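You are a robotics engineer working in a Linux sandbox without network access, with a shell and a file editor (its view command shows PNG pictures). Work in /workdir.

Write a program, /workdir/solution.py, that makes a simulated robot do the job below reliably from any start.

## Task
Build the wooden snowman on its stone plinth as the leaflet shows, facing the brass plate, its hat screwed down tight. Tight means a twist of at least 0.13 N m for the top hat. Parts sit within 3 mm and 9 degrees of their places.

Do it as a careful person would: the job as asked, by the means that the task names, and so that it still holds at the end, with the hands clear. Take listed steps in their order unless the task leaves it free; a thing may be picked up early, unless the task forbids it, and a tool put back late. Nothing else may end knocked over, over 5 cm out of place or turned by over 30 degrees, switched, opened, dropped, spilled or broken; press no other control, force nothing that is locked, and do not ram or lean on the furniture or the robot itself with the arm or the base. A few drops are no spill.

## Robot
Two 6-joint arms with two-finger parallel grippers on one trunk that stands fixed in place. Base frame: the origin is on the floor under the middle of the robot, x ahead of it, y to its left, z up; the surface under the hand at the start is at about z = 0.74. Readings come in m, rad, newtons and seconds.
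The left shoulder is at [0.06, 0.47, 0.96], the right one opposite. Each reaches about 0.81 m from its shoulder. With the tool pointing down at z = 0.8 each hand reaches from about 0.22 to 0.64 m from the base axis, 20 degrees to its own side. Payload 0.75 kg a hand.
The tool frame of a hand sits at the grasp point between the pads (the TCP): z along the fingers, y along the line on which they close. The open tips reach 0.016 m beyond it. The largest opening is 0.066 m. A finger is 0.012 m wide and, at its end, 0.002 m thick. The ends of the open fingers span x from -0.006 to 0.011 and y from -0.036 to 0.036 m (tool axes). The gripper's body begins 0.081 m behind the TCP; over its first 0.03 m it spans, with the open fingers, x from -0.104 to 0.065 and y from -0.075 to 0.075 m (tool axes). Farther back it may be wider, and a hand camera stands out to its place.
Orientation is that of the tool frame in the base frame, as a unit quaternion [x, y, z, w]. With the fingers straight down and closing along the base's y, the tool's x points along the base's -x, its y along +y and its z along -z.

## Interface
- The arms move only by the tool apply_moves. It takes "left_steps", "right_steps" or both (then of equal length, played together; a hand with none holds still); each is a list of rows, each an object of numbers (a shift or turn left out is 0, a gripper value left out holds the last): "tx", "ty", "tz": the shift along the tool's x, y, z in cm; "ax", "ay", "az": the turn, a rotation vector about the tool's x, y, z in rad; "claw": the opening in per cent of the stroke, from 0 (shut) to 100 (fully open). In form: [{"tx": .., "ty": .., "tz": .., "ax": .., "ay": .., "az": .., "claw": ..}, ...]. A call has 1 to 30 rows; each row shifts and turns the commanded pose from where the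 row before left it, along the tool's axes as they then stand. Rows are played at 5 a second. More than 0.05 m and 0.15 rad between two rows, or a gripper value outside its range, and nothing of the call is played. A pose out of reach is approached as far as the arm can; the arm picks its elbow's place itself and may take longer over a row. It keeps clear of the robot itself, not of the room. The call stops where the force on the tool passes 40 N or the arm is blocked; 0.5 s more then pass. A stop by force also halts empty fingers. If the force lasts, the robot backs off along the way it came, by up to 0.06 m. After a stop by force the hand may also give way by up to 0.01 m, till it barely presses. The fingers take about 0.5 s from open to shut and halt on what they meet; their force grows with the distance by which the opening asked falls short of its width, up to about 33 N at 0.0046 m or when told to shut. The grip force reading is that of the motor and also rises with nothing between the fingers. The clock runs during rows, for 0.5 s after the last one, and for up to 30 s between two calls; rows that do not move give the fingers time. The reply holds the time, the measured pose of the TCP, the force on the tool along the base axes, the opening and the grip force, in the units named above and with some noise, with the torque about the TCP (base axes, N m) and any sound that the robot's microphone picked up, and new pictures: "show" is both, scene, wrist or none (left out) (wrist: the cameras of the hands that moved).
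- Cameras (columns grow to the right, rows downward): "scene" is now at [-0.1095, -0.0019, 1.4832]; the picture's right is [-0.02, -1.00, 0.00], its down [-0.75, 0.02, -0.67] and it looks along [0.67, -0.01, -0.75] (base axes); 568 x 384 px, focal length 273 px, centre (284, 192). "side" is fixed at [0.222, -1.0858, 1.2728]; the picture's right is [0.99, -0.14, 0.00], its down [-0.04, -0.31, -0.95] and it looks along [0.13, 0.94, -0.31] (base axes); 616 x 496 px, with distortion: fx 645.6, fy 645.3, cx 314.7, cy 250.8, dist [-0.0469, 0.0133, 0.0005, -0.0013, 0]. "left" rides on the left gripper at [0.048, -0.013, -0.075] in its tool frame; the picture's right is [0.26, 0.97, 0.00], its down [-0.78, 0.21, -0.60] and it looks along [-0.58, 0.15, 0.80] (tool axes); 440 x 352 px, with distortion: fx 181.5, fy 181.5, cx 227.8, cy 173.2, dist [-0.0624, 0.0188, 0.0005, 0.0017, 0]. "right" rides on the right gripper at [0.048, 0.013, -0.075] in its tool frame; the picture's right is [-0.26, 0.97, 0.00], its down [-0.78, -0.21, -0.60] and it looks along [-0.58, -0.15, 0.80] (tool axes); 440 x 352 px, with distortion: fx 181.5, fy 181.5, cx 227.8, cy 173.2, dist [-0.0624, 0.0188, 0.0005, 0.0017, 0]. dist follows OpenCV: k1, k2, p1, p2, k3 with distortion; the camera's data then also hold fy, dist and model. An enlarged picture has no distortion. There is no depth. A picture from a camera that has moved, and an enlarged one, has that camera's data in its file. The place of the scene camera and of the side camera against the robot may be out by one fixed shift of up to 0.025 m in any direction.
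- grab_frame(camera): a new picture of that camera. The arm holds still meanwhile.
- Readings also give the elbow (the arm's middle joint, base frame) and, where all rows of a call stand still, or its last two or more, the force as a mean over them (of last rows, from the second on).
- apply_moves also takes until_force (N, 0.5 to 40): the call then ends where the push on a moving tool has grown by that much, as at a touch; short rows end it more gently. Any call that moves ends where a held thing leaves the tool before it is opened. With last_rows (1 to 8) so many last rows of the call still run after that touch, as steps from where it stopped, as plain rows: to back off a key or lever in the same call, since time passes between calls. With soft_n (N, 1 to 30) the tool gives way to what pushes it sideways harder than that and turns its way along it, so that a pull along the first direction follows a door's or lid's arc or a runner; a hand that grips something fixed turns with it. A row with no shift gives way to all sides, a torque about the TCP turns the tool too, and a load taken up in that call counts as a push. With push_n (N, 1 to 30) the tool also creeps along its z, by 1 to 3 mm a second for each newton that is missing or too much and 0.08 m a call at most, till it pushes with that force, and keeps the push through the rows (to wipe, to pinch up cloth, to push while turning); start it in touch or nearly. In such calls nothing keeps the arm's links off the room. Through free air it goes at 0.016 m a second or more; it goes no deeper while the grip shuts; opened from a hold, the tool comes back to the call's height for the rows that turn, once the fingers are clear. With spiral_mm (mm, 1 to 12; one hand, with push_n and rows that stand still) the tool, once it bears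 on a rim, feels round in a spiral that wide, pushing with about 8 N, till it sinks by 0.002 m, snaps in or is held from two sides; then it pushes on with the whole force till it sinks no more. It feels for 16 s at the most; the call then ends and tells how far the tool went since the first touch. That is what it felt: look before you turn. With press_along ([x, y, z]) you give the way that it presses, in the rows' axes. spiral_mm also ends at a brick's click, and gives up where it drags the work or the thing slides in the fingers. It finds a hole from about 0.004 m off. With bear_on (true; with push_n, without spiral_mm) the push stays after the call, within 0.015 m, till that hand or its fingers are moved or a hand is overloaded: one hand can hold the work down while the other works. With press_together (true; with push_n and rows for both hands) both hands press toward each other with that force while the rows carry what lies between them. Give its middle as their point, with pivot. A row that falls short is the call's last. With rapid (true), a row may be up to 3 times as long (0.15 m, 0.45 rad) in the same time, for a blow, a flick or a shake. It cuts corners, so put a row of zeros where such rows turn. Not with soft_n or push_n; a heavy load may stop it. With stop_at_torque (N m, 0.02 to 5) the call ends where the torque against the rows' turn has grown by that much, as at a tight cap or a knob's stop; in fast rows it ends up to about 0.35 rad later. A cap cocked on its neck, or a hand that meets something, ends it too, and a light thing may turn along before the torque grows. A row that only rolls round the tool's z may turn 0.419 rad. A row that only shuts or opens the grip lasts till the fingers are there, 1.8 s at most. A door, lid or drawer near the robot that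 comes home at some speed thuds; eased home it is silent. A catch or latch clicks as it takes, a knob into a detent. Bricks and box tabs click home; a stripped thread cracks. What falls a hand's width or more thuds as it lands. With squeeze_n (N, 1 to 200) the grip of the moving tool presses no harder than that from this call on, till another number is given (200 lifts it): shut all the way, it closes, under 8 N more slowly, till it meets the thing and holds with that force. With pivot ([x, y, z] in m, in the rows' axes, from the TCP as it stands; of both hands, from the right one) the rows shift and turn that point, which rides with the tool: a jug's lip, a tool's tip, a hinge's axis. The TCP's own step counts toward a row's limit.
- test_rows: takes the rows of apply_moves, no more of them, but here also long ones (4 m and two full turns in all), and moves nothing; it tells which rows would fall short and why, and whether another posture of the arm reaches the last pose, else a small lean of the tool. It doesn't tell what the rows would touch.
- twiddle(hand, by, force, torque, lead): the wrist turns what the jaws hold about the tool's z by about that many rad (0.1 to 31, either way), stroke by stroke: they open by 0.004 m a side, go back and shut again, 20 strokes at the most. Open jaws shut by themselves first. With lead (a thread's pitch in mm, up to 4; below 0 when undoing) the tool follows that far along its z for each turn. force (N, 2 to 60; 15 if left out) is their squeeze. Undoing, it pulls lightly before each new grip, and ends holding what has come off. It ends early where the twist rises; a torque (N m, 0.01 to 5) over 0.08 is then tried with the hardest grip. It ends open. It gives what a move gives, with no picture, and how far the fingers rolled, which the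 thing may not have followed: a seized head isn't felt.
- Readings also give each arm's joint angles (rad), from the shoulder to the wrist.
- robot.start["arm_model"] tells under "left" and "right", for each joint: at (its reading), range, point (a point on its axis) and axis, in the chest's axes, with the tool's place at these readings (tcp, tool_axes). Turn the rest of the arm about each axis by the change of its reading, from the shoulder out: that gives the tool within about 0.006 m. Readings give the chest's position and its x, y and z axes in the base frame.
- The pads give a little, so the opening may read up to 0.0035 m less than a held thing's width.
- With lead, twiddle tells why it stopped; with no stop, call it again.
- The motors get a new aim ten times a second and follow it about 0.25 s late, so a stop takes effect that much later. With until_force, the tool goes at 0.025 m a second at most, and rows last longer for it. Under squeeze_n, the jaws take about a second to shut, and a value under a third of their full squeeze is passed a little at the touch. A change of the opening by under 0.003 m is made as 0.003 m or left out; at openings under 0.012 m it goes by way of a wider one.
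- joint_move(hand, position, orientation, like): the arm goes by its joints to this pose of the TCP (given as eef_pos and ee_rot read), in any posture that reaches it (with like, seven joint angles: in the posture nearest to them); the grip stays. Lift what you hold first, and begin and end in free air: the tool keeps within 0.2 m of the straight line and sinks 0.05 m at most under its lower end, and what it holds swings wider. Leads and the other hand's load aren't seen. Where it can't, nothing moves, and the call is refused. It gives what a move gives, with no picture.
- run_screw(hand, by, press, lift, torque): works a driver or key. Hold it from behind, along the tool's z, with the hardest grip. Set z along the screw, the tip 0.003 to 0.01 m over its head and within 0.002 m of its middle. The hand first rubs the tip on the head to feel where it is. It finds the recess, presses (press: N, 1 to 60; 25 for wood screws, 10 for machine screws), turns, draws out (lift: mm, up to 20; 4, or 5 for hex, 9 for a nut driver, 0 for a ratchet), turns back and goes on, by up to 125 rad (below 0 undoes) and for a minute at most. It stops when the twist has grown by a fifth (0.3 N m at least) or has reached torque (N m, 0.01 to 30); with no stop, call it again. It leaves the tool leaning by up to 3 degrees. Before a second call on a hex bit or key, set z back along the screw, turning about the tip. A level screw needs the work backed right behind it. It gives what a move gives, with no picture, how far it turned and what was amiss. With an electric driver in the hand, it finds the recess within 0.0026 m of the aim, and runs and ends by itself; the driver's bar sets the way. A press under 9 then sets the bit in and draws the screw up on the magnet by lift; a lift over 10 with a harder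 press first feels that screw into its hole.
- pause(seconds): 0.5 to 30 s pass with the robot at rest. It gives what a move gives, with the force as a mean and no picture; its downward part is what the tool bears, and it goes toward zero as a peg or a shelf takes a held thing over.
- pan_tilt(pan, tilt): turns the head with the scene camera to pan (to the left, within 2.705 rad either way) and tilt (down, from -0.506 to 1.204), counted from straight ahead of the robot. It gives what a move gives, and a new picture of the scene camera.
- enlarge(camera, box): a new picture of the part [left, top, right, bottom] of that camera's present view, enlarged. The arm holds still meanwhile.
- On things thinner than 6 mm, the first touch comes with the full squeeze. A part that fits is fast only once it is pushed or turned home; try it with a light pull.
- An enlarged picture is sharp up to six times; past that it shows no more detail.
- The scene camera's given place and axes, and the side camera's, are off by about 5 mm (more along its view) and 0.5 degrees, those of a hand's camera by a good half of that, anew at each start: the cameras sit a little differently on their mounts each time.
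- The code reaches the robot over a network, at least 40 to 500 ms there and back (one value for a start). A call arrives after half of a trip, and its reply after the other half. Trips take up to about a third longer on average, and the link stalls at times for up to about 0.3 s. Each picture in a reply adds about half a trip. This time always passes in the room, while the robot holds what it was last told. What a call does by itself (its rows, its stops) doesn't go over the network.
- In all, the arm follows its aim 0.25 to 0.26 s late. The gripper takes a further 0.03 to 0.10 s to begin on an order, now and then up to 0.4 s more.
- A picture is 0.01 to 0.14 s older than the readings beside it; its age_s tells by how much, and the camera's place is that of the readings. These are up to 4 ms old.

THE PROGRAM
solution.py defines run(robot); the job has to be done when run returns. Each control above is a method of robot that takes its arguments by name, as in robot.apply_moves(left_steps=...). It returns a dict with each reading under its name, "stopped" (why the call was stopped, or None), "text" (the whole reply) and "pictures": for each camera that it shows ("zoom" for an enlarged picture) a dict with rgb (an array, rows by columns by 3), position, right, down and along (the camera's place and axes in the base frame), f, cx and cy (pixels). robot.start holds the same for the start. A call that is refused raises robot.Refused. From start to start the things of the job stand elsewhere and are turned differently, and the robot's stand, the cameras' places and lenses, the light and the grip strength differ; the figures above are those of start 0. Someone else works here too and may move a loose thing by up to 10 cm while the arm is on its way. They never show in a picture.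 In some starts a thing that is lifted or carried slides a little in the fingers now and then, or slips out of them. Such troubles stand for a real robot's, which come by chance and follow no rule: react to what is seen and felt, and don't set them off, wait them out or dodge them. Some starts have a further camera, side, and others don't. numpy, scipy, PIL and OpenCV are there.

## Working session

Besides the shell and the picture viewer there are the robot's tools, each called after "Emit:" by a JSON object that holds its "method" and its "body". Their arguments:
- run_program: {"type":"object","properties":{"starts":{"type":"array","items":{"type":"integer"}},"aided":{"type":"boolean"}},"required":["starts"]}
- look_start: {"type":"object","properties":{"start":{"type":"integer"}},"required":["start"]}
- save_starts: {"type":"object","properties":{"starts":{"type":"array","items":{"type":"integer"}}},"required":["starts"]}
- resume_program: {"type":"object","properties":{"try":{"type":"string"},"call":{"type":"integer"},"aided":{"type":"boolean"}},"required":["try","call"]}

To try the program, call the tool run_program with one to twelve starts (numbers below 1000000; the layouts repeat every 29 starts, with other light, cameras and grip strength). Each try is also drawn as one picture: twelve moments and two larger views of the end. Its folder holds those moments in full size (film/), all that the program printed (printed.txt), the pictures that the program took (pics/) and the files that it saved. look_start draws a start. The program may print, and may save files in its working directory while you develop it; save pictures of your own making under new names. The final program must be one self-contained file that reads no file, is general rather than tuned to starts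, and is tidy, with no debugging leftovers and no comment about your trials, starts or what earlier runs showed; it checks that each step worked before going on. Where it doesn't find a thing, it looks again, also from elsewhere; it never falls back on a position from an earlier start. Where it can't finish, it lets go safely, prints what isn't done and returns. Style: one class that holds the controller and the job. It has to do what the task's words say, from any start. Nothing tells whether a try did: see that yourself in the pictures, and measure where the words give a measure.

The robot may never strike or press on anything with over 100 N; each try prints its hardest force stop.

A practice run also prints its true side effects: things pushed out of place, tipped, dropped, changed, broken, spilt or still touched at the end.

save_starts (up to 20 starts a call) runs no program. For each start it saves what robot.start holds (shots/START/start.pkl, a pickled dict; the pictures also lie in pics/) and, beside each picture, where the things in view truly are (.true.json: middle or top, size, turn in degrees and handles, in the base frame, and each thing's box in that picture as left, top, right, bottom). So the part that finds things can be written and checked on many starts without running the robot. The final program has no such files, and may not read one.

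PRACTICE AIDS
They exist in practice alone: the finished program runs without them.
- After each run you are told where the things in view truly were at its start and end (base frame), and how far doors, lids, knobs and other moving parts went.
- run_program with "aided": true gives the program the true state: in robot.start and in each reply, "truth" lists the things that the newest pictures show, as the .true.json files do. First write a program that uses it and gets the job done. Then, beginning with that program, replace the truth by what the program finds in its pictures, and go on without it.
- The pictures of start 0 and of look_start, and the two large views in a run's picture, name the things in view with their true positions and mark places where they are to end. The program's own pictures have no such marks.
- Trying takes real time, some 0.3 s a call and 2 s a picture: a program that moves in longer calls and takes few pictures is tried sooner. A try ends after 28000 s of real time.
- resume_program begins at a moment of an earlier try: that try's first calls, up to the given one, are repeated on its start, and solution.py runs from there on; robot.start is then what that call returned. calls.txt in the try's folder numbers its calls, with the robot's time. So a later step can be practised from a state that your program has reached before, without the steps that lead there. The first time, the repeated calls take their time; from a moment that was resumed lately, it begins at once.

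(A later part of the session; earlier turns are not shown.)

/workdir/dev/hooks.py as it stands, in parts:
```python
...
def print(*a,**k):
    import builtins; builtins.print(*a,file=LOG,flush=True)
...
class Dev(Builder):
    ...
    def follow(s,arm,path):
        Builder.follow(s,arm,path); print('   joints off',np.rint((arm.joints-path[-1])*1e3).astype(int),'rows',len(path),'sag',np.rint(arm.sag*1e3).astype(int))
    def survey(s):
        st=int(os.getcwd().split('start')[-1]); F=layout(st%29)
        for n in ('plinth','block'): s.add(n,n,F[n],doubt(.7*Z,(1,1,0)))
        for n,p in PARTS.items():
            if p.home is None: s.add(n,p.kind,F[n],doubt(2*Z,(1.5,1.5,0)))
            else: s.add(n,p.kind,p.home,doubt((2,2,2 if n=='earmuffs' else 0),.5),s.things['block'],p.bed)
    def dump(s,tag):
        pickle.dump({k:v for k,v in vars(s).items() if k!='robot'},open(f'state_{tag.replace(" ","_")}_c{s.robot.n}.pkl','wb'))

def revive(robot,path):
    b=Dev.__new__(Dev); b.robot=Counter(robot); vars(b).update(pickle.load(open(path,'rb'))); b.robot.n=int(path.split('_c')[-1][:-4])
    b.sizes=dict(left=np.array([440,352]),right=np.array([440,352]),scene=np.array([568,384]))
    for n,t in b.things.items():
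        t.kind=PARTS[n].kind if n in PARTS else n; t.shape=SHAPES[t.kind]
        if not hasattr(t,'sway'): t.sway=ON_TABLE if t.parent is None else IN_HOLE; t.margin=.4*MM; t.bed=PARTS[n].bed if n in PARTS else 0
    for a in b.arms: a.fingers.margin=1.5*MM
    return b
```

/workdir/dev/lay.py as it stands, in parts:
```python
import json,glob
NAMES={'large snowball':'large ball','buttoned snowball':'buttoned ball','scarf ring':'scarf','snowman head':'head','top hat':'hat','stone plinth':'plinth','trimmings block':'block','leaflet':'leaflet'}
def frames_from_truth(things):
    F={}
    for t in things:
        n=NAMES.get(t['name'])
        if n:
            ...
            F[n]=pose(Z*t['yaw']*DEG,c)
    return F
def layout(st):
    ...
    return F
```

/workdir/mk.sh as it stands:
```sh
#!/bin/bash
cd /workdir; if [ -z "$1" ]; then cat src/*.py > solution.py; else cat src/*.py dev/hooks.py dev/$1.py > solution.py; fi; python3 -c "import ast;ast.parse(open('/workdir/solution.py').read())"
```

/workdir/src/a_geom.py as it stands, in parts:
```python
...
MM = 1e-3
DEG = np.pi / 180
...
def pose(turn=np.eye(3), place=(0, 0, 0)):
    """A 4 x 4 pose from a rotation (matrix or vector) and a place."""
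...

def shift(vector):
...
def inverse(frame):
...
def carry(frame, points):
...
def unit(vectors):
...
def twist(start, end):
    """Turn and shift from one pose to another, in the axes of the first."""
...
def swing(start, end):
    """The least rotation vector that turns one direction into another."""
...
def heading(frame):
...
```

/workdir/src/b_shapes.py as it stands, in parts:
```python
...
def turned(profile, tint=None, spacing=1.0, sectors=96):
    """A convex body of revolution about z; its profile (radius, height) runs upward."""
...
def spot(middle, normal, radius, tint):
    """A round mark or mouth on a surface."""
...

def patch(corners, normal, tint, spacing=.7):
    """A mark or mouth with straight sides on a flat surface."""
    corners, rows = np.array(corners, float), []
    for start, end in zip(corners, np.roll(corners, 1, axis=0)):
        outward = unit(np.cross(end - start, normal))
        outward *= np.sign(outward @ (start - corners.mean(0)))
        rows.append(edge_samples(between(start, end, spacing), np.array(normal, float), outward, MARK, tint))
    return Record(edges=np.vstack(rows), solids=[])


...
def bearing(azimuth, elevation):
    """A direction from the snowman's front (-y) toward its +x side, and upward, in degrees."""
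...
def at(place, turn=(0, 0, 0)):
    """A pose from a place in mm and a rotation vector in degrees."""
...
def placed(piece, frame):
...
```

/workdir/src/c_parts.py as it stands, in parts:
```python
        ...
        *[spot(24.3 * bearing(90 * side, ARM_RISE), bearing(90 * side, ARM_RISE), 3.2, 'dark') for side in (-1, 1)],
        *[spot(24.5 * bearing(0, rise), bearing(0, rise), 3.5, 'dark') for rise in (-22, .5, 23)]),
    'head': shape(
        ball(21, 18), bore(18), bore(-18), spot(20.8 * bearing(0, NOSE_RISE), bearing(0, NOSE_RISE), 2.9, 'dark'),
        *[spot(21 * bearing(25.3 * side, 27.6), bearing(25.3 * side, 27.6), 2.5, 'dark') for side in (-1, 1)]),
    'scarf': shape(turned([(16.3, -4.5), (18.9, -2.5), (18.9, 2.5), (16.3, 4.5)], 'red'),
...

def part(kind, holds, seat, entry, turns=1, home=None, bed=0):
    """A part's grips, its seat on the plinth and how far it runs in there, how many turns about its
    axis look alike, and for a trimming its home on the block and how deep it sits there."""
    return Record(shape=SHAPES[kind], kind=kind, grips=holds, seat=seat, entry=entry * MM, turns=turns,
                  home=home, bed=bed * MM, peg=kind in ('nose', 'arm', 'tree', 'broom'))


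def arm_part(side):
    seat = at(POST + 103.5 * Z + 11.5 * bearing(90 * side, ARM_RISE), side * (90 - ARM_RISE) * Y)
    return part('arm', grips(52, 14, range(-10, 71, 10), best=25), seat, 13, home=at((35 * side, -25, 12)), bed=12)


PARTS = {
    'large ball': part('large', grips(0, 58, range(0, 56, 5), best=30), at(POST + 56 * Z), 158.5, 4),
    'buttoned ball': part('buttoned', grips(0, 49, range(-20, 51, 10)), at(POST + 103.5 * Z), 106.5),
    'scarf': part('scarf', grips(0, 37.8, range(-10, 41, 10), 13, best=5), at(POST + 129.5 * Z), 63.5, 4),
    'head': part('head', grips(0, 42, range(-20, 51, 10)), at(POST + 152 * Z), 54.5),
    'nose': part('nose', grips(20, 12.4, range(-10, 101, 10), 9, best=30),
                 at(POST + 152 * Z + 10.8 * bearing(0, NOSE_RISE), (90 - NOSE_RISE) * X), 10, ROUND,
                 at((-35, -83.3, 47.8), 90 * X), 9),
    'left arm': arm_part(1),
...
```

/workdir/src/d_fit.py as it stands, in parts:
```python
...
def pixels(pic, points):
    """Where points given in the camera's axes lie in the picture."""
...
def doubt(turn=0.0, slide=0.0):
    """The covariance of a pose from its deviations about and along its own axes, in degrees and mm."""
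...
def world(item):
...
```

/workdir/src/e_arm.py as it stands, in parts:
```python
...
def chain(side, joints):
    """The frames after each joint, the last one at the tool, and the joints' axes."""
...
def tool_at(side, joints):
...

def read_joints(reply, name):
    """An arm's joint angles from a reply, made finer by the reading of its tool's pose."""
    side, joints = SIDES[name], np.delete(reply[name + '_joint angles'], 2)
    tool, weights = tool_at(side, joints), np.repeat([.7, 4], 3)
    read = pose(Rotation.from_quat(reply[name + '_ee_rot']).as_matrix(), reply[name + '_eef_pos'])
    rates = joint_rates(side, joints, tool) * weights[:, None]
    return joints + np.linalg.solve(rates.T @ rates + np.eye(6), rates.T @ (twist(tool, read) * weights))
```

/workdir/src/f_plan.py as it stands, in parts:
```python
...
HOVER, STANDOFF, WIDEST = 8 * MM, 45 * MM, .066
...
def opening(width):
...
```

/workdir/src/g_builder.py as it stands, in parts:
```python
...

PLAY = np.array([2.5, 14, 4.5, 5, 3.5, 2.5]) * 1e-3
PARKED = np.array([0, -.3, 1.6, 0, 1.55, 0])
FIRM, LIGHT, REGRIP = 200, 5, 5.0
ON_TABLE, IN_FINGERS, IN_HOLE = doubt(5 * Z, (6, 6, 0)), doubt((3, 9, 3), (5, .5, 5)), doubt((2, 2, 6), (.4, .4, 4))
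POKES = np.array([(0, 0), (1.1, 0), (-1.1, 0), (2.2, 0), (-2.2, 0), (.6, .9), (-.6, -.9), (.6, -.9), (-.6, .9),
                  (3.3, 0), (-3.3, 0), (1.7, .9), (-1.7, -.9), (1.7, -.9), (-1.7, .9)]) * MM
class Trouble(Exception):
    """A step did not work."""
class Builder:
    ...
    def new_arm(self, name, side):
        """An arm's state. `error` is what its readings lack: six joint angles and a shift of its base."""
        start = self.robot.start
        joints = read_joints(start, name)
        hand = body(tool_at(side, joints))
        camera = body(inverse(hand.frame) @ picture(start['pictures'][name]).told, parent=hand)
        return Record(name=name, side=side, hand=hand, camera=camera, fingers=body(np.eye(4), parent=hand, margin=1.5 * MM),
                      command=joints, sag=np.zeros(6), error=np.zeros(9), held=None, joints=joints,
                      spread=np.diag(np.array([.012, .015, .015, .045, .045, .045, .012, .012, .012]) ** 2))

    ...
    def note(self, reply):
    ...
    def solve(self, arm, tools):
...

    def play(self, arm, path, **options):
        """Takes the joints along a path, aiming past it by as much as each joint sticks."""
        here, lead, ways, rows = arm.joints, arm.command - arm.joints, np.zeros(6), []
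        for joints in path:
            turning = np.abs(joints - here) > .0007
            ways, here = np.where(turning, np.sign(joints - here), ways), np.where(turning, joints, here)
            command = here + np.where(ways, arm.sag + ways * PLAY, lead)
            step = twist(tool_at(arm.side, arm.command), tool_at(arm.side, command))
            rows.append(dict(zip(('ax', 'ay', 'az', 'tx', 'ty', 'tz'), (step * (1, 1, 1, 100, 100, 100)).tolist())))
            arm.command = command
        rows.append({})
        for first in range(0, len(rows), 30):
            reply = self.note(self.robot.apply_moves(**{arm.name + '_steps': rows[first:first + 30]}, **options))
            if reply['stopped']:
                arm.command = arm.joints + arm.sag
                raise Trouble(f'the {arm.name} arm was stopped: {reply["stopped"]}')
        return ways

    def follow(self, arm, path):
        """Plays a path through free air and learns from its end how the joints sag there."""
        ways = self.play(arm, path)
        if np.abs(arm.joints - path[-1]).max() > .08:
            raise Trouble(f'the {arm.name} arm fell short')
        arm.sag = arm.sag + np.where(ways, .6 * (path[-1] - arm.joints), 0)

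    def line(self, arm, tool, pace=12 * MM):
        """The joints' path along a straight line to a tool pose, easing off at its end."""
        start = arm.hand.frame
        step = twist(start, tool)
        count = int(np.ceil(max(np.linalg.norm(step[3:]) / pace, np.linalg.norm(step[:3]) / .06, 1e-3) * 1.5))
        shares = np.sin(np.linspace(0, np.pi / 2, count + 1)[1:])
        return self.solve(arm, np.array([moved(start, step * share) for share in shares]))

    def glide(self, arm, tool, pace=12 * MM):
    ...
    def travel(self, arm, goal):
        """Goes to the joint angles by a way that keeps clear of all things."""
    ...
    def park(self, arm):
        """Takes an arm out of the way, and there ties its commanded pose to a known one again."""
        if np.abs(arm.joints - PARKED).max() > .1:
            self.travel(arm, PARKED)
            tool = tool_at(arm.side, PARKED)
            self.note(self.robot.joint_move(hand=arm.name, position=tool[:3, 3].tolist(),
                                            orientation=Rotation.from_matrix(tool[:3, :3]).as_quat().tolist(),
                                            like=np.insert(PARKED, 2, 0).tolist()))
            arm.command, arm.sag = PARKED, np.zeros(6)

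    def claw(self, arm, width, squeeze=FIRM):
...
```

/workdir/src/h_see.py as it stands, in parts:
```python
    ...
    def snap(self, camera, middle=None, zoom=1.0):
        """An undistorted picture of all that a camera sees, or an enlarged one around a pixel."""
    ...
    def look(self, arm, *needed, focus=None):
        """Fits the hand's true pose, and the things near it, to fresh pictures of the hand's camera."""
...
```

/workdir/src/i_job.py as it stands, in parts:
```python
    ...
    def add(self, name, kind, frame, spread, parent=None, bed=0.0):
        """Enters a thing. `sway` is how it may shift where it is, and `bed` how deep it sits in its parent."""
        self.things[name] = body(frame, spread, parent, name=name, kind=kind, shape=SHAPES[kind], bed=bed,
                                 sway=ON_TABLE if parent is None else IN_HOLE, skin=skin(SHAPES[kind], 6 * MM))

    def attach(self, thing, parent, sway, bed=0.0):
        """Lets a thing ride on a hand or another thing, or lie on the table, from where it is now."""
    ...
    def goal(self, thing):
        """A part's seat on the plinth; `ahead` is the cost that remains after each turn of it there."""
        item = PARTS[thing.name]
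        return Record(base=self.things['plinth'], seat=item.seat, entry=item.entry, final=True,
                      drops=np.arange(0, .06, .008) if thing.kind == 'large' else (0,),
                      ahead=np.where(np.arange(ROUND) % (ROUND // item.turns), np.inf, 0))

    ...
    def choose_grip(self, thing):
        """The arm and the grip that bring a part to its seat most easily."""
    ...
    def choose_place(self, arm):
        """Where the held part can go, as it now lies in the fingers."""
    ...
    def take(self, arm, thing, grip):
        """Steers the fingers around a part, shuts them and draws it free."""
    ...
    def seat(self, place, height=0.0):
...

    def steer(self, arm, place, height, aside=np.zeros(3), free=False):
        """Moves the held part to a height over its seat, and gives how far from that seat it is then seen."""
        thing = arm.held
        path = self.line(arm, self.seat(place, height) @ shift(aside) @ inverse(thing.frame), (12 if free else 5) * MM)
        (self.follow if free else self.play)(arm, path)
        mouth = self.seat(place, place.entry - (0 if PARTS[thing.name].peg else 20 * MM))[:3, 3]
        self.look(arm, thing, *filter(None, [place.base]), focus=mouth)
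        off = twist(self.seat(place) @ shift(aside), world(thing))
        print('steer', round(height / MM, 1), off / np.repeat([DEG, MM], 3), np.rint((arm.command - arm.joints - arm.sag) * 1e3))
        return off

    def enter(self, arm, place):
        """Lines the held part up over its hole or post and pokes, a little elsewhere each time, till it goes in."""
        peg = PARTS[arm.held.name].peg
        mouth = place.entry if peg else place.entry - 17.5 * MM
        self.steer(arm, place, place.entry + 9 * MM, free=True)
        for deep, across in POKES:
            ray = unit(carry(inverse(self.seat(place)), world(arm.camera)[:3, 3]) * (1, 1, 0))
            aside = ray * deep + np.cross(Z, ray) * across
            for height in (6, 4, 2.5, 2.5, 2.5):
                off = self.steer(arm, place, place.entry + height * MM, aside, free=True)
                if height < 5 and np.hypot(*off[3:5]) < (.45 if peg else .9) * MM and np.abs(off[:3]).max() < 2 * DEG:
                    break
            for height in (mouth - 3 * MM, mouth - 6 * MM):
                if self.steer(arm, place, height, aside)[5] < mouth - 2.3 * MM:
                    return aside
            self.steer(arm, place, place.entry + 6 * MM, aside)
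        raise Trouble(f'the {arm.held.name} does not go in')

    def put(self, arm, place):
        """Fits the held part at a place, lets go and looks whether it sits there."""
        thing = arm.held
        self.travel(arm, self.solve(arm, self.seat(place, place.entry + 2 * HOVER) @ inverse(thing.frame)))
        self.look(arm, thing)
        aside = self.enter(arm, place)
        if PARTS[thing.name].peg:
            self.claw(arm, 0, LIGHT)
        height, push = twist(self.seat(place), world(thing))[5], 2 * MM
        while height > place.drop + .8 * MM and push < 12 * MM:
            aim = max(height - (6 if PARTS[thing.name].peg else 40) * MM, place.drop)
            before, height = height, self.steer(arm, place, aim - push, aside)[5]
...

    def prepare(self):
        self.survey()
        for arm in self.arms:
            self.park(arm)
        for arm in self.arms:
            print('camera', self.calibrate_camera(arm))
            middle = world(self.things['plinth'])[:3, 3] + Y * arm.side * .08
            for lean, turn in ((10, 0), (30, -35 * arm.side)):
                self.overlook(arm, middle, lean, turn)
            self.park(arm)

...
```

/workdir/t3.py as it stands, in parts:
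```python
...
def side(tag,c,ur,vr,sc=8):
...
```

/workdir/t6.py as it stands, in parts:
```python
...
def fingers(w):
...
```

```bash
cd /workdir; cat > dev/ed.py <<'E'
def sub(f,a,b,n=1):
    f=f if '/' in f else __import__('glob').glob(f'/workdir/src/{f}*.py')[0]
    s=open(f).read(); assert s.count(a)>=1,(f,a); open(f,'w').write(s.replace(a,b) if n==0 else s.replace(a,b,n))
def cut(f,a,b,new):
    "replace from marker a up to (not including) marker b"
    f=f if '/' in f else __import__('glob').glob(f'/workdir/src/{f}*.py')[0]
    s=open(f).read(); i=s.index(a); j=len(s) if b is None else s.index(b,i+1); open(f,'w').write(s[:i]+new+s[j:])
E
python3 - <<'E'
exec(open('/workdir/dev/ed.py').read())
sub('e','def read_joints(','''def sticking(side, joints):
    """How far each joint's aim must lead it to bear the arm's weight, and by how much more to move it."""
    frames, axes = chain(side, joints)
    places = np.array([frames[2, :3, 3], frames[3, :3, 3], carry(frames[6], -22 * MM * X)])
    moments = np.cross(axes, places[:, None] - frames[:6, :3, 3])[..., 2] * (np.arange(6) <= [[1], [2], [5]])
    sag = (16.2, 31, 13.8) @ moments * (0, 1, .46, 2.5, 2.5, 2.5) * 1e-3
    return sag, np.array([2.8, 7.2, 4.9, 2.3, 4, 2.1]) * 1e-3 + (0, .5, .3, 0, 0, 0) * np.abs(sag)


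def read_joints(''')
sub('g',"PLAY = np.array([2.5, 14, 4.5, 5, 3.5, 2.5]) * 1e-3\n","")
sub('g',"sag=np.zeros(6), error","lags=np.zeros((3, 6)), error")
cut('g','    def play(','    def line(','''    def play(self, arm, path, **options):
        """Takes the joints along a path, aiming past it by as much as each joint sags and sticks.
        Gives the way that each joint last turned."""
        here, ways, rows = arm.joints, np.zeros(6, int), []
        for joints in path:
            turning = np.abs(joints - here) > .0007
            ways, here = np.where(turning, np.sign(joints - here), ways).astype(int), np.where(turning, joints, here)
            sag, play = sticking(arm.side, here)
            command = here + sag + ways * play + arm.lags[ways, range(6)]
            step = twist(tool_at(arm.side, arm.command), tool_at(arm.side, command))
            parts = 1 + int(max(np.linalg.norm(step[:3]) / .145, np.linalg.norm(step[3:]) / .048))
            for share in np.linspace(arm.command, command, parts + 1)[1:]:
                step = twist(tool_at(arm.side, arm.command), tool_at(arm.side, share)) * (1, 1, 1, 100, 100, 100)
                rows.append(dict(zip(('ax', 'ay', 'az', 'tx', 'ty', 'tz'), step.tolist())))
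                arm.command = share
        rows.append({})
        for first in range(0, len(rows), 30):
            reply = self.note(self.robot.apply_moves(**{arm.name + '_steps': rows[first:first + 30]}, **options))
            if reply['stopped']:
                arm.command = arm.joints + sticking(arm.side, arm.joints)[0] / 2
                raise Trouble(f'the {arm.name} arm was stopped: {reply["stopped"]}')
        return ways

    def follow(self, arm, path):
        """Plays a path through free air and learns from its end how far the joints lag each way."""
        ways = self.play(arm, path)
        if np.abs(arm.joints - path[-1]).max() > .08:
            raise Trouble(f'the {arm.name} arm fell short')
        arm.lags[ways, range(6)] += np.abs(ways) * np.clip((path[-1] - arm.joints) * .3, -.003, .003)

''')
sub('g',"arm.command, arm.sag = PARKED, np.zeros(6)","arm.command, arm.lags = PARKED, np.zeros((3, 6))")
sub('i',", np.rint((arm.command - arm.joints - arm.sag) * 1e3))",", aside[:2] / MM)")
sub('dev/hooks.py',"'sag',np.rint(arm.sag*1e3).astype(int))","'lags',np.rint(arm.lags[1:]*1e3).astype(int).tolist())")
sub('dev/hooks.py',"for a in b.arms: a.fingers.margin=1.5*MM","for a in b.arms:\n        a.fingers.margin=1.5*MM\n        if not hasattr(a,'lags'): a.lags=np.zeros((3,6))")
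sub('dev/hooks.py',"    def survey(s):","""    def side(s,point,zoom=6):
        if 'side' not in s.robot.start['pictures'] and not os.environ.get('SIDE'): pass
        try: p=s.snap('side')
        except Exception as e: return
        s.shown+=1; q=s.snap('side',pixels(p,carry(inverse(p.told),point)),zoom); cv2.imwrite(f'ov/{s.shown:03d}.jpg',q.colours[...,::-1]); print('side',s.shown)
    def survey(s):""")
sub('dev/hooks.py',"scene=np.array([568,384]))","scene=np.array([568,384]),side=np.array([616,496]))")
E
ls shots/2/pics; cat > dev/e8.py <<'E'
def run(robot):
    b=revive(robot,'/workdir/runs/013_start2/state_head_c184.pkl')
    try:
        thing=b.things['nose']; arm,grip=b.choose_grip(thing); b.park(b.arms[0]); b.take(arm,thing,grip); place=b.choose_place(arm)
        b.travel(arm, b.solve(arm, b.seat(place, place.entry + 2 * HOVER) @ inverse(thing.frame))); b.look(arm); b.dump('hover')
        for h in (19,16,14,12.5,12.5): b.steer(arm,place,h*MM,free=True)
        for h in (9,7,5,3,0,-3,-6):
            b.steer(arm,place,h*MM); b.side(b.seat(place)[:3,3]); r=b.robot.pause(seconds=.5); print(r['right_force'])
    except Exception: print(traceback.format_exc())
E
./mk.sh e8
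```

```text
000_left.json
000_left.png
000_left.true.json
000_right.json
000_right.png
000_right.true.json
000_scene.json
000_scene.png
000_scene.true.json
000_side.json
000_side.png
000_side.true.json
```

Emit:
{"method": "resume_program", "body": {"try": "013_start2", "call": 184, "aided": true}}

```text
start 2: the program ran to its end; ended at 342 s after 83 calls; force stops 0; side effects: snow nose is still touched; picture: runs/024_start2/film.png
truly, at the start (base frame, m): stone plinth middle [0.405, 0.121, 0.834], turned -94.0 degrees; large snowball middle [0.275, 0.191, 0.766], turned -101.0 degrees; buttoned snowball middle [0.369, 0.37, 0.762], turned 13.0 degrees; snowman head middle [0.474, 0.282, 0.758], turned 48.0 degrees; scarf ring middle [0.372, 0.294, 0.744], turned -160.0 degrees; earmuff band middle [0.362, -0.137, 0.783], turned -95.0 degrees; carrot nose middle [0.235, -0.092, 0.788], turned -95.0 degrees; mitten arm middle [0.314, -0.098, 0.784], turned -95.0 degrees; mitten arm middle [0.308, -0.168, 0.784], turned -95.0 degrees; toy broom middle [0.416, -0.108, 0.806], turned -95.0 degrees; tall fir tree middle [0.413, -0.177, 0.798], turned -95.0 degrees; top hat middle [0.54, 0.183, 0.756], turned -75.0 degrees; trimmings block middle [0.336, -0.135, 0.771], turned -95.0 degrees; leaflet middle [0.707, 0.136, 0.873], turned -92.0 degrees
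truly, at the end (base frame, m): stone plinth middle [0.405, 0.121, 0.834], turned -94.0 degrees; large snowball middle [0.419, 0.12, 0.798], turned -94.0 degrees; buttoned snowball middle [0.419, 0.12, 0.845], turned -94.0 degrees; snowman head middle [0.419, 0.121, 0.894], turned -98.0 degrees; scarf ring middle [0.419, 0.12, 0.871], turned -4.0 degrees; earmuff band middle [0.361, -0.137, 0.783], turned -95.0 degrees; carrot nose middle [0.388, 0.125, 0.899], turned -127.0 degrees; mitten arm middle [0.313, -0.098, 0.784], turned -95.0 degrees; mitten arm middle [0.307, -0.168, 0.784], turned -95.0 degrees; toy broom middle [0.415, -0.107, 0.806], turned -95.0 degrees; tall fir tree middle [0.412, -0.177, 0.798], turned -95.0 degrees; top hat middle [0.54, 0.183, 0.756], turned -75.0 degrees; trimmings block middle [0.335, -0.135, 0.771], turned -95.0 degrees; leaflet middle [0.707, 0.136, 0.873], turned -92.0 degrees
[ WARN:0@192.390] global loadsave.cpp:1063 imwrite_ Unsupported depth image for selected encoder is fallbacked to CV_8U.
```

```bash
cd /workdir; cat > lg.sh <<'E'
#!/bin/bash
# lg.sh run [tail]: the log without fit lines
d=$(ls -d /workdir/runs/$1* | tail -1); grep -v -e '^  \[' -e 'joints off' $d/log.txt | cut -c1-${3:-170} | tail -${2:-60}
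E
chmod +x lg.sh; ./lg.sh 024; grep 'joints off' runs/024*/log.txt
```

```text
PLAN nose 4.463859537703381 right 90.00000000000001 0.012400000000000001
take off [-0.02 -0.18 -0.03] [-0.47  0.25  0.52]
width 0.0121 0.012400000000000001
draw 0.003 [-0.16 -0.11  0.02 -0.27  0.27  1.83] [ 0.    0.    0.07 -0.22 -0.26  0.  ]
draw 0.007 [-0.25 -0.13  0.05 -0.48  0.55  5.  ] [ 0.    0.    0.02 -0.43 -0.41  0.  ]
draw 0.011 [-0.31 -0.11  0.05 -0.79  0.97  9.53] [ 0.    0.   -0.14 -0.44 -0.49  0.  ]
draw 0.015 [ 0.14  0.03 -0.16 -0.1   0.77 14.51] [ 0.    0.    0.06 -0.87 -0.41  0.  ]
in hand [-0.75 -0.31  0.05  0.18  0.04  0.15] 0.0112
steer 19.0 [-0.61  0.07  0.3   0.45 -0.26 19.94] [0. 0.]
steer 16.0 [-0.24 -0.14  0.01  1.34 -0.57 16.2 ] [0. 0.]
steer 14.0 [-0.15 -0.33  0.11  0.21 -0.65 14.94] [0. 0.]
steer 12.5 [-0.14 -0.07  0.05  1.03 -0.45 12.91] [0. 0.]
steer 12.5 [-0.27  0.02  0.11  0.64 -0.5  13.05] [0. 0.]
steer 9.0 [ 0.09  0.12 -0.22  0.12  0.    9.28] [0. 0.]
side 116
[-10.1, -11.6, 6.3]
steer 7.0 [-0.04  0.25 -0.21 -0.58 -0.04  8.63] [0. 0.]
side 119
[-11.1, -11.0, 5.4]
steer 5.0 [-0.22  0.31 -0.24 -1.14 -0.81  8.06] [0. 0.]
side 122
[-9.9, -13.7, 3.4]
steer 3.0 [ 0.1   0.3  -0.28 -0.63 -0.01  3.19] [0. 0.]
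side 125
[-10.0, -11.1, 5.1]
steer 0.0 [ 0.04  0.17 -0.23 -0.83  0.08  0.16] [0. 0.]
side 128
[-9.8, -8.8, 4.8]
steer -3.0 [-0.17  0.35 -0.22 -0.81 -0.54 -0.45] [0. 0.]
side 131
[-13.1, -14.5, 4.8]
steer -6.0 [-0.28  0.53 -0.22 -0.85 -1.31 -0.73] [0. 0.]
side 134
[-13.9, -15.8, 6.5]
   joints off [ 2  0 -5 -7  5  3] rows 19 lags [[0, 0, 0, 0, -1, -1], [-1, 0, 2, 2, 0, 0]]
   joints off [-2 -4  7  0 -5 -3] rows 32 lags [[1, 1, -2, 0, 0, 0], [0, 0, 0, 0, 1, 1]]
   joints off [-2  0  1  2 -4 -3] rows 4 lags [[1, 1, -2, -1, 0, 0], [1, 0, 0, 0, 3, 1]]
   joints off [-1  0 -2  0  3  0] rows 3 lags [[1, 1, -2, 0, 0, 0], [1, 0, 0, 0, 2, 1]]
   joints off [ 0 -1 -1 -1 -1  0] rows 3 lags [[1, 1, -2, 0, 0, 0], [1, 0, 0, 0, 2, 1]]
   joints off [ 0  1  0  4  5 -5] rows 67 lags [[1, 1, -2, -1, 0, 1], [0, 0, 0, 0, 1, 1]]
   joints off [  0   0  -1 -11   2   8] rows 2 lags [[1, 1, -2, -1, -1, -1], [0, 0, 0, 3, 1, 1]]
   joints off [ 1  3 -1  3  1 -1] rows 1 lags [[1, 0, -2, -2, -1, -1], [0, 0, 0, 3, 0, 1]]
   joints off [ 2  0 -1 -3 -3  9] rows 1 lags [[1, 0, -2, -2, -1, -4], [-1, 0, 1, 4, 1, 1]]
   joints off [1 1 1 0 0 0] rows 1 lags [[1, 0, -2, -2, -1, -4], [-1, 0, 1, 4, 1, 1]]
   joints off [ 0  2 -2 -6  2  4] rows 1 lags [[1, 0, -2, -1, -1, -4], [-1, 0, 1, 4, 1, 0]]
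```

```bash
cd /workdir; python3 - <<'E'
exec(open('/workdir/dev/ed.py').read())
sub('b','def patch(','''def bead(middle, radius, height):
    """A dark button that bulges from a ball."""
    angles = np.linspace(0, 1.4, 5)
    dome = turned(np.c_[radius * np.cos(angles), height * np.sin(angles)], 'dark', sectors=32)
    return Record(edges=placed(dome, pose(swing(Z, middle), middle * MM)).edges, solids=[])


def patch(''')
sub('c',"spot(24.5 * bearing(0, rise), bearing(0, rise), 3.5, 'dark')","bead(24.3 * bearing(0, rise), 3.5, 1.7)")
sub('c',"spot(21 * bearing(25.3 * side, 27.6), bearing(25.3 * side, 27.6), 2.5, 'dark')","bead(20.9 * bearing(25.3 * side, 27.6), 2.5, 1.3)")
sub('c',"turns=1, home=None, bed=0):","turns=1, home=None, bed=0, host='plinth'):")
sub('c',"home=home, bed=bed * MM,","home=home, bed=bed * MM, host=host,")
sub('c',"home=at((35 * side, -25, 12)), bed=12)","home=at((35 * side, -25, 12)), bed=12,\n                host='buttoned ball')")
sub('c',"at((-35, -83.3, 47.8), 90 * X), 9),","at((-35, -83.3, 47.8), 90 * X), 9, 'head'),")
sub('g',"ON_TABLE, IN_FINGERS, IN_HOLE = doubt(5 * Z, (6, 6, 0)), doubt((3, 9, 3), (5, .5, 5)), doubt((2, 2, 6), (.4, .4, 4))",
"ON_TABLE, IN_FINGERS = doubt(5 * Z, (6, 6, 0)), doubt((3, 9, 3), (5, .5, 5))\nIN_HOLE, SEATED = doubt((2, 2, 6), (.4, .4, 5)), doubt((1.5, 1.5, 6), .5)")
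sub('i',"else IN_HOLE, skin","else SEATED, skin")
sub('i',"""        return Record(base=self.things['plinth'], seat=item.seat, entry=item.entry, final=True,""",
"""        seat = inverse(PARTS[item.host].seat) @ item.seat if item.host in PARTS else item.seat
        return Record(base=self.things[item.host], seat=seat, entry=item.entry, final=True,""")
cut('i','    def steer(','    def prepare(','''    def steer(self, arm, place, height, aside=np.zeros(3), free=False):
        """Moves the held part to a height over its seat, and gives how far from there it is then seen."""
        thing, base = arm.held, place.base
        path = self.line(arm, self.seat(place, height) @ shift(aside) @ inverse(thing.frame), (12 if free else 5) * MM)
        (self.follow if free else self.play)(arm, path)
        if not free and base and base.name in PARTS:
            base.spread = base.spread + doubt(1.5 * Z, .1)
        mouth = self.seat(place, place.entry - (0 if PARTS[thing.name].peg else 20 * MM))[:3, 3]
        self.look(arm, thing, *filter(None, [base]), focus=mouth)
        off = twist(self.seat(place) @ shift(aside), world(thing))
        print('steer', round(height / MM, 1), off / np.repeat([DEG, MM], 3), aside[:2] / MM, round(heading(base.frame) / DEG, 1) if base else '')
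        return off

    def enter(self, arm, place):
        """Lines the held part up over its hole or post and pokes, a little elsewhere each time, till it goes in."""
        peg = PARTS[arm.held.name].peg
        mouth = place.entry if peg else place.entry - 15.5 * MM
        self.steer(arm, place, place.entry + 8 * MM, free=True)
        for deep, across in POKES:
            ray = unit(carry(inverse(self.seat(place)), world(arm.camera)[:3, 3]) * (1, 1, 0))
            aside = ray * deep + np.cross(Z, ray) * across
            for height in (5, 3.5, 2.5, 2, 2):
                off = self.steer(arm, place, place.entry + height * MM, aside, free=True)
                if height < 5 and np.hypot(*off[3:5]) < (.6 if peg else 1) * MM and np.abs(off[:3]).max() < 2 * DEG:
                    break
            for push in (3, 6, 9):
                off = self.steer(arm, place, mouth - push * MM, aside)
                if off[5] < mouth - 3.3 * MM:
                    return aside
                if push > 3 and off[5] > mouth - .7 * MM:
                    break
            self.steer(arm, place, place.entry + 6 * MM, aside)
        raise Trouble(f'the {arm.held.name} does not go in')

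    def centre(self, arm, place):
        """Turns a ball to the middle of its play on the post, by the held peg that sits in it."""
        ball, play = place.base, inverse(place.base.frame) @ PARTS[place.base.name].seat
        for _ in range(3):
            off = twist(PARTS[ball.name].seat, ball.frame)[2]
            if abs(off) < 1.5 * DEG:
                break
            self.steer(arm, Record(base=ball, seat=pose(-Z * off) @ place.seat, entry=place.entry), -1 * MM)

    def put(self, arm, place):
        """Fits the held part at a place, lets go and looks whether it sits there."""
        thing = arm.held
        self.travel(arm, self.solve(arm, self.seat(place, place.entry + 2 * HOVER) @ inverse(thing.frame)))
        self.look(arm, thing)
        aside = self.enter(arm, place)
        if PARTS[thing.name].peg:
            self.claw(arm, 0, LIGHT)
        height, push = twist(self.seat(place), world(thing))[5], 1 * MM
        while height > place.drop + .8 * MM and push < 12 * MM:
            aim = max(height - (6 if PARTS[thing.name].peg else 40) * MM, place.drop)
            before, height = height, self.steer(arm, place, aim - push, aside)[5]
            push += 2 * MM * (height > (before + aim) / 2 or aim == place.drop)
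        if place.base and place.base.name in PARTS:
            self.centre(arm, place)
        self.claw(arm, opening(arm.width))
        arm.held = None
        self.attach(thing, place.base, IN_HOLE, place.entry)
        thing.frame = place.seat.copy()
        self.glide(arm, arm.hand.frame @ shift(-Z * STANDOFF))
        self.look(arm, thing)
        thing.sway = SEATED
        print('left', twist(place.seat, thing.frame) / np.repeat([DEG, MM], 3))

''')
sub('i',"ball, play = place.base, inverse(place.base.frame) @ PARTS[place.base.name].seat","ball = place.base")
sub('dev/hooks.py',"else IN_HOLE","else SEATED")
sub('dev/hooks.py',"q.colours[...,::-1])","np.uint8(q.colours[...,::-1]))")
E
./mk.sh e6
```

```text
(no output)
```

Emit:
{"method": "resume_program", "body": {"try": "013_start2", "call": 184, "aided": true}}

```text
start 2: the program ran to its end; ended at 654 s after 396 calls; force stops 0; side effects: snow earmuffs is still touched; picture: runs/025_start2/film.png
truly, at the start (base frame, m): stone plinth middle [0.405, 0.121, 0.834], turned -94.0 degrees; large snowball middle [0.275, 0.191, 0.766], turned -101.0 degrees; buttoned snowball middle [0.369, 0.37, 0.762], turned 13.0 degrees; snowman head middle [0.474, 0.282, 0.758], turned 48.0 degrees; scarf ring middle [0.372, 0.294, 0.744], turned -160.0 degrees; earmuff band middle [0.362, -0.137, 0.783], turned -95.0 degrees; carrot nose middle [0.235, -0.092, 0.788], turned -95.0 degrees; mitten arm middle [0.314, -0.098, 0.784], turned -95.0 degrees; mitten arm middle [0.308, -0.168, 0.784], turned -95.0 degrees; toy broom middle [0.416, -0.108, 0.806], turned -95.0 degrees; tall fir tree middle [0.413, -0.177, 0.798], turned -95.0 degrees; top hat middle [0.54, 0.183, 0.756],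 turned -75.0 degrees; trimmings block middle [0.336, -0.135, 0.771], turned -95.0 degrees; leaflet middle [0.707, 0.136, 0.873], turned -92.0 degrees
truly, at the end (base frame, m): stone plinth middle [0.406, 0.121, 0.834], turned -94.0 degrees; large snowball middle [0.42, 0.12, 0.798], turned -95.0 degrees; buttoned snowball middle [0.419, 0.12, 0.845], turned -94.0 degrees; snowman head middle [0.42, 0.12, 0.894], turned -94.0 degrees; scarf ring middle [0.42, 0.12, 0.871], turned -4.0 degrees; earmuff band middle [0.421, 0.118, 0.902], turned -94.0 degrees; carrot nose middle [0.388, 0.122, 0.899], turned -117.0 degrees; mitten arm middle [0.422, 0.159, 0.866], turned -88.0 degrees; mitten arm middle [0.417, 0.082, 0.866], turned -69.0 degrees; toy broom middle [0.415, -0.107, 0.806], turned -95.0 degrees; tall fir tree middle [0.412, -0.176, 0.798], turned -95.0 degrees; top hat middle [0.54, 0.183, 0.756], turned -75.0 degrees; trimmings block middle [0.335, -0.135, 0.771], turned -95.0 degrees; leaflet middle [0.707, 0.136, 0.873], turned -92.0 degrees
```

```bash
cd /workdir; ./lg.sh 025 100
```

```text
steer 16.5 [-0.37  0.14  0.14 -0.66 -1.15 16.67] [ 0. -0.] -1.1
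steer 15.5 [ 0.34 -0.05  0.04 -0.22  1.14 15.67] [ 0. -0.] -1.1
steer 15.0 [ 0.12  0.04 -0.05 -0.32  0.31 15.2 ] [ 0. -0.] -1.1
steer 10.0 [-0.04 -0.25 -0.03  1.08 -0.33 10.23] [ 0. -0.] -1.1
steer 7.0 [-0.62 -0.29 -0.18  0.92 -0.23  7.36] [ 0. -0.] -0.6
steer 0.2 [-0.45 -0.16 -0.15  1.02 -0.16  0.4 ] [ 0. -0.] -0.4
left [ 0.04 -0.29  0.   -0.08 -0.02 -0.89]
PLAN earmuffs 2.403376477466768 right 50.00000000000001 0.02
take off [-0.04  0.26 -0.28] [-0.65 -0.2  -0.07]
width 0.0198 0.02
draw 0.003 [-0.43  0.74 -0.04 -0.88 -1.11  2.88] [ 0.    0.   -0.   -0.13  0.27  0.  ]
draw 0.007 [-0.25 -0.03 -0.05  0.34 -1.02  6.13] [ 0.    0.    0.05 -0.23  0.2   0.  ]
draw 0.011 [-0.25 -0.04  0.13  0.45 -1.44  9.72] [ 0.    0.    0.06 -0.27  0.09  0.  ]
draw 0.015 [-0.07  0.04  0.13  0.59 -0.89 14.6 ] [ 0.    0.    0.11 -0.29  0.16  0.  ]
draw 0.019 [-0.11  0.02  0.22  0.86 -1.16 17.92] [ 0.    0.    0.09 -0.4   0.26  0.  ]
draw 0.023 [-0.09 -0.08  0.19  1.02 -1.5  22.31] [ 0.    0.    0.17 -0.63  0.37  0.  ]
draw 0.027 [-0.31 -0.16  0.05  1.54 -1.05 25.99] [ 0.    0.    0.04 -0.82  0.27  0.  ]
draw 0.031 [-0.1  -0.1  -0.18  0.81 -0.79 31.27] [ 0.    0.    0.16 -0.81  0.33  0.  ]
draw 0.035 [-0.04 -0.03  0.01  0.83 -1.01 35.52] [ 0.    0.    0.18 -0.73  0.32  0.  ]
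in hand [-0.1   1.1   0.05 -0.16 -0.35  0.3 ] 0.0194
steer 26.5 [ 0.27 -0.86  0.01 -0.57  0.36 27.01] [0. 0.] -93.7
steer 23.5 [-0.12 -0.09 -0.41  0.56  0.59 22.78] [0. 0.] -93.7
steer 22.0 [ 0.24  0.02  0.14 -1.05  0.3  24.51] [0. 0.] -93.7
steer 21.0 [ 0.12  0.13  0.04 -0.07  0.48 19.42] [0. 0.] -93.7
steer -0.0 [-0.05  0.77 -0.68 -0.51  1.67  4.29] [0. 0.] -93.7
steer -3.0 [ 0.36  0.65 -0.18 -0.65  1.48  4.38] [0. 0.] -93.7
steer 24.5 [ 0.12  0.09  0.19 -0.48 -0.11 27.2 ] [0. 0.] -93.8
steer 23.5 [ 0.13  0.24  0.02 -0.43  0.14 23.14] [ 1.1  -0.09] -93.8
steer 22.0 [ 0.29 -0.03 -0.03  0.34  0.61 22.48] [ 1.1  -0.09] -93.8
steer -0.0 [ 0.86  4.06 -1.16 -1.03  1.72  2.52] [ 1.1  -0.09] -93.7
steer -3.0 [-0.01  0.58  0.2  -1.49 -0.34  1.76] [ 1.1  -0.09] -93.7
steer -6.0 [ 0.14  0.75 -0.12 -2.18  0.28  0.38] [ 1.1  -0.09] -93.7
steer 24.5 [ 0.15  0.35  0.16  0.09  0.41 24.29] [ 1.1  -0.09] -93.8
steer 23.5 [-0.11 -0.04  0.08 -0.19 -0.08 24.15] [-1.1   0.08] -93.7
steer 22.0 [ 0.05 -0.08 -0.07  0.18  0.54 22.18] [-1.1   0.08] -93.7
steer -0.0 [-0.04  0.12 -0.21  0.07  0.6   1.4 ] [-1.1   0.08] -93.7
steer -3.0 [ 0.03  0.34 -0.16 -0.3   0.47  0.35] [-1.1   0.08] -93.7
steer -6.0 [ 0.02  0.57 -0.14 -0.6   0.52  0.32] [-1.1   0.08] -93.7
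steer 24.5 [ 0.13  0.23 -0.14 -0.02  0.06 23.12] [-1.1   0.08] -93.7
steer 23.5 [-0.13  0.01  0.02 -0.19 -0.14 23.88] [ 2.19 -0.18] -93.7
steer 22.0 [-0.05 -0.    0.15 -0.07 -0.59 21.45] [ 2.19 -0.18] -93.8
steer -0.0 [-0.24  2.61  0.12 -1.39 -0.89  3.46] [ 2.19 -0.18] -93.9
steer -3.0 [ 0.29  0.85 -0.02 -2.15 -1.14  2.51] [ 2.19 -0.18] -93.9
steer 24.5 [ 0.08  0.63  0.09 -0.63 -0.36 24.06] [ 2.19 -0.18] -94.1
steer 23.5 [ 0.02  0.25  0.06  0.21 -0.79 23.73] [-2.19  0.19] -94.0
steer 22.0 [-0.04  0.07  0.12 -0.54 -0.57 22.18] [-2.19  0.19] -94.0
steer -0.0 [-0.09 -0.08 -0.04  0.19  0.19  0.4 ] [-2.19  0.19] -94.0
steer -3.0 [-0.08  0.58  0.06  0.18  0.27  0.34] [-2.19  0.19] -94.0
steer -6.0 [0.01 0.6  0.08 0.26 0.26 0.41] [-2.19  0.19] -94.0
steer 24.5 [ 0.24  0.33 -0.07 -0.71  0.77 28.97] [-2.19  0.19] -94.0
steer 23.5 [-0.01 -0.03  0.13  0.49 -0.03 23.06] [0.67 0.85] -94.0
steer 22.0 [-0.3  -0.15 -0.32 -0.47 -0.69 20.38] [0.67 0.85] -94.0
steer -0.0 [-0.18  0.07 -0.04 -0.96  0.14  1.88] [0.67 0.85] -93.9
steer -3.0 [-0.12  0.33  0.07 -1.44 -0.23  1.08] [0.67 0.85] -94.0
steer -6.0 [ 0.12  1.04  0.03 -2.21 -0.43  0.46] [0.67 0.85] -94.0
steer 24.5 [ 0.26  0.46  0.07 -0.96  0.57 28.59] [0.67 0.85] -94.0
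steer 23.5 [ 0.13 -0.02  0.18 -0.33 -0.41 24.11] [-0.66 -0.85] -94.0
steer 22.0 [-0.06 -0.02 -0.08  0.43  0.14 20.29] [-0.66 -0.85] -94.0
steer -0.0 [-0.07 -0.06  0.14  0.14  0.14  1.39] [-0.66 -0.85] -94.0
steer -3.0 [ 0.01  0.33 -0.17 -0.58  0.75  0.42] [-0.66 -0.85] -94.0
steer -6.0 [ 0.11  0.78 -0.09 -0.97  0.78  0.47] [-0.66 -0.85] -94.0
steer 24.5 [ 0.36  0.39 -0.03 -0.33  0.65 24.5 ] [-0.66 -0.85] -94.0
steer 23.5 [ 0.08 -0.13  0.02  1.06  0.6  24.74] [ 0.52 -0.95] -94.0
steer 22.0 [-0.11  0.25 -0.04 -0.15 -0.43 23.18] [ 0.52 -0.95] -94.0
steer -0.0 [ 0.13  0.16 -0.   -0.74  0.5   1.72] [ 0.52 -0.95] -94.0
steer -3.0 [ 0.09  0.3  -0.13 -1.28  0.67  0.86] [ 0.52 -0.95] -94.0
steer -6.0 [ 0.14  0.66 -0.15 -1.79  0.76  0.53] [ 0.52 -0.95] -94.0
steer 24.5 [ 0.04  0.29  0.02 -1.25  0.7  26.83] [ 0.52 -0.95] -93.9
steer 23.5 [ 0.26 -0.02 -0.17 -0.38  0.87 23.28] [-0.52  0.95] -93.9
steer 22.0 [ 0.04 -0.24  0.03  0.56  0.02 22.85] [-0.52  0.95] -93.9
steer -0.0 [ 0.06 -0.09  0.17 -0.35 -0.04  1.92] [-0.52  0.95] -94.0
steer -3.0 [-0.16  0.79  0.06 -1.35 -0.58  0.39] [-0.52  0.95] -93.9
steer -6.0 [-0.09  1.51 -0.05 -1.1  -0.6   0.72] [-0.52  0.95] -94.0
steer 24.5 [ 0.07  0.78 -0.2  -0.38  0.49 25.47] [-0.52  0.95] -93.9
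steer 23.5 [-0.14 -0.17  0.42  0.21 -1.43 21.7 ] [ 3.29 -0.26] -93.9
steer 22.0 [-0.15 -0.08  0.31  0.43 -1.17 22.13] [ 3.29 -0.26] -93.9
steer 21.0 [-0.16  0.48  0.07 -0.14 -0.33 19.99] [ 3.29 -0.26] -93.9
steer -0.0 [-0.16 10.98  0.02 -0.43  1.04 15.99] [ 3.29 -0.26] -93.9
steer -3.0 [ 0.21  1.24 -0.06 -2.07  1.53  3.28] [ 3.29 -0.26] -93.9
Traceback (most recent call last):
  File "solution.py", line 1188, in run
    for n in list(PARTS)[4:8]: b.mount(n); b.dump(n)
                               ~~~~~~~^^^
  File "solution.py", line 1124, in mount
    self.put(arm, self.choose_place(arm))
    ~~~~~~~~^^^^^^^^^^^^^^^^^^^^^^^^^^^^^
  File "solution.py", line 1087, in put
    aside = self.enter(arm, place)
  File "solution.py", line 1070, in enter
    self.steer(arm, place, place.entry + 6 * MM, aside)
    ~~~~~~~~~~^^^^^^^^^^^^^^^^^^^^^^^^^^^^^^^^^^^^^^^^^
  File "solution.py", line 1042, in steer
    path = self.line(arm, self.seat(place, height) @ shift(aside) @ inverse(thing.frame), (12 if free else 5) * MM)
  File "solution.py", line 779, in line
    return self.solve(arm, np.array([moved(start, step * share) for share in shares]))
           ~~~~~~~~~~^^^^^^^^^^^^^^^^^^^^^^^^^^^^^^^^^^^^^^^^^^^^^^^^^^^^^^^^^^^^^^^^^
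  File "solution.py", line 740, in solve
    raise Trouble(f'a pose is out of the {arm.name} arm\'s reach')
<run_path>.Trouble: a pose is out of the right arm's reach
```

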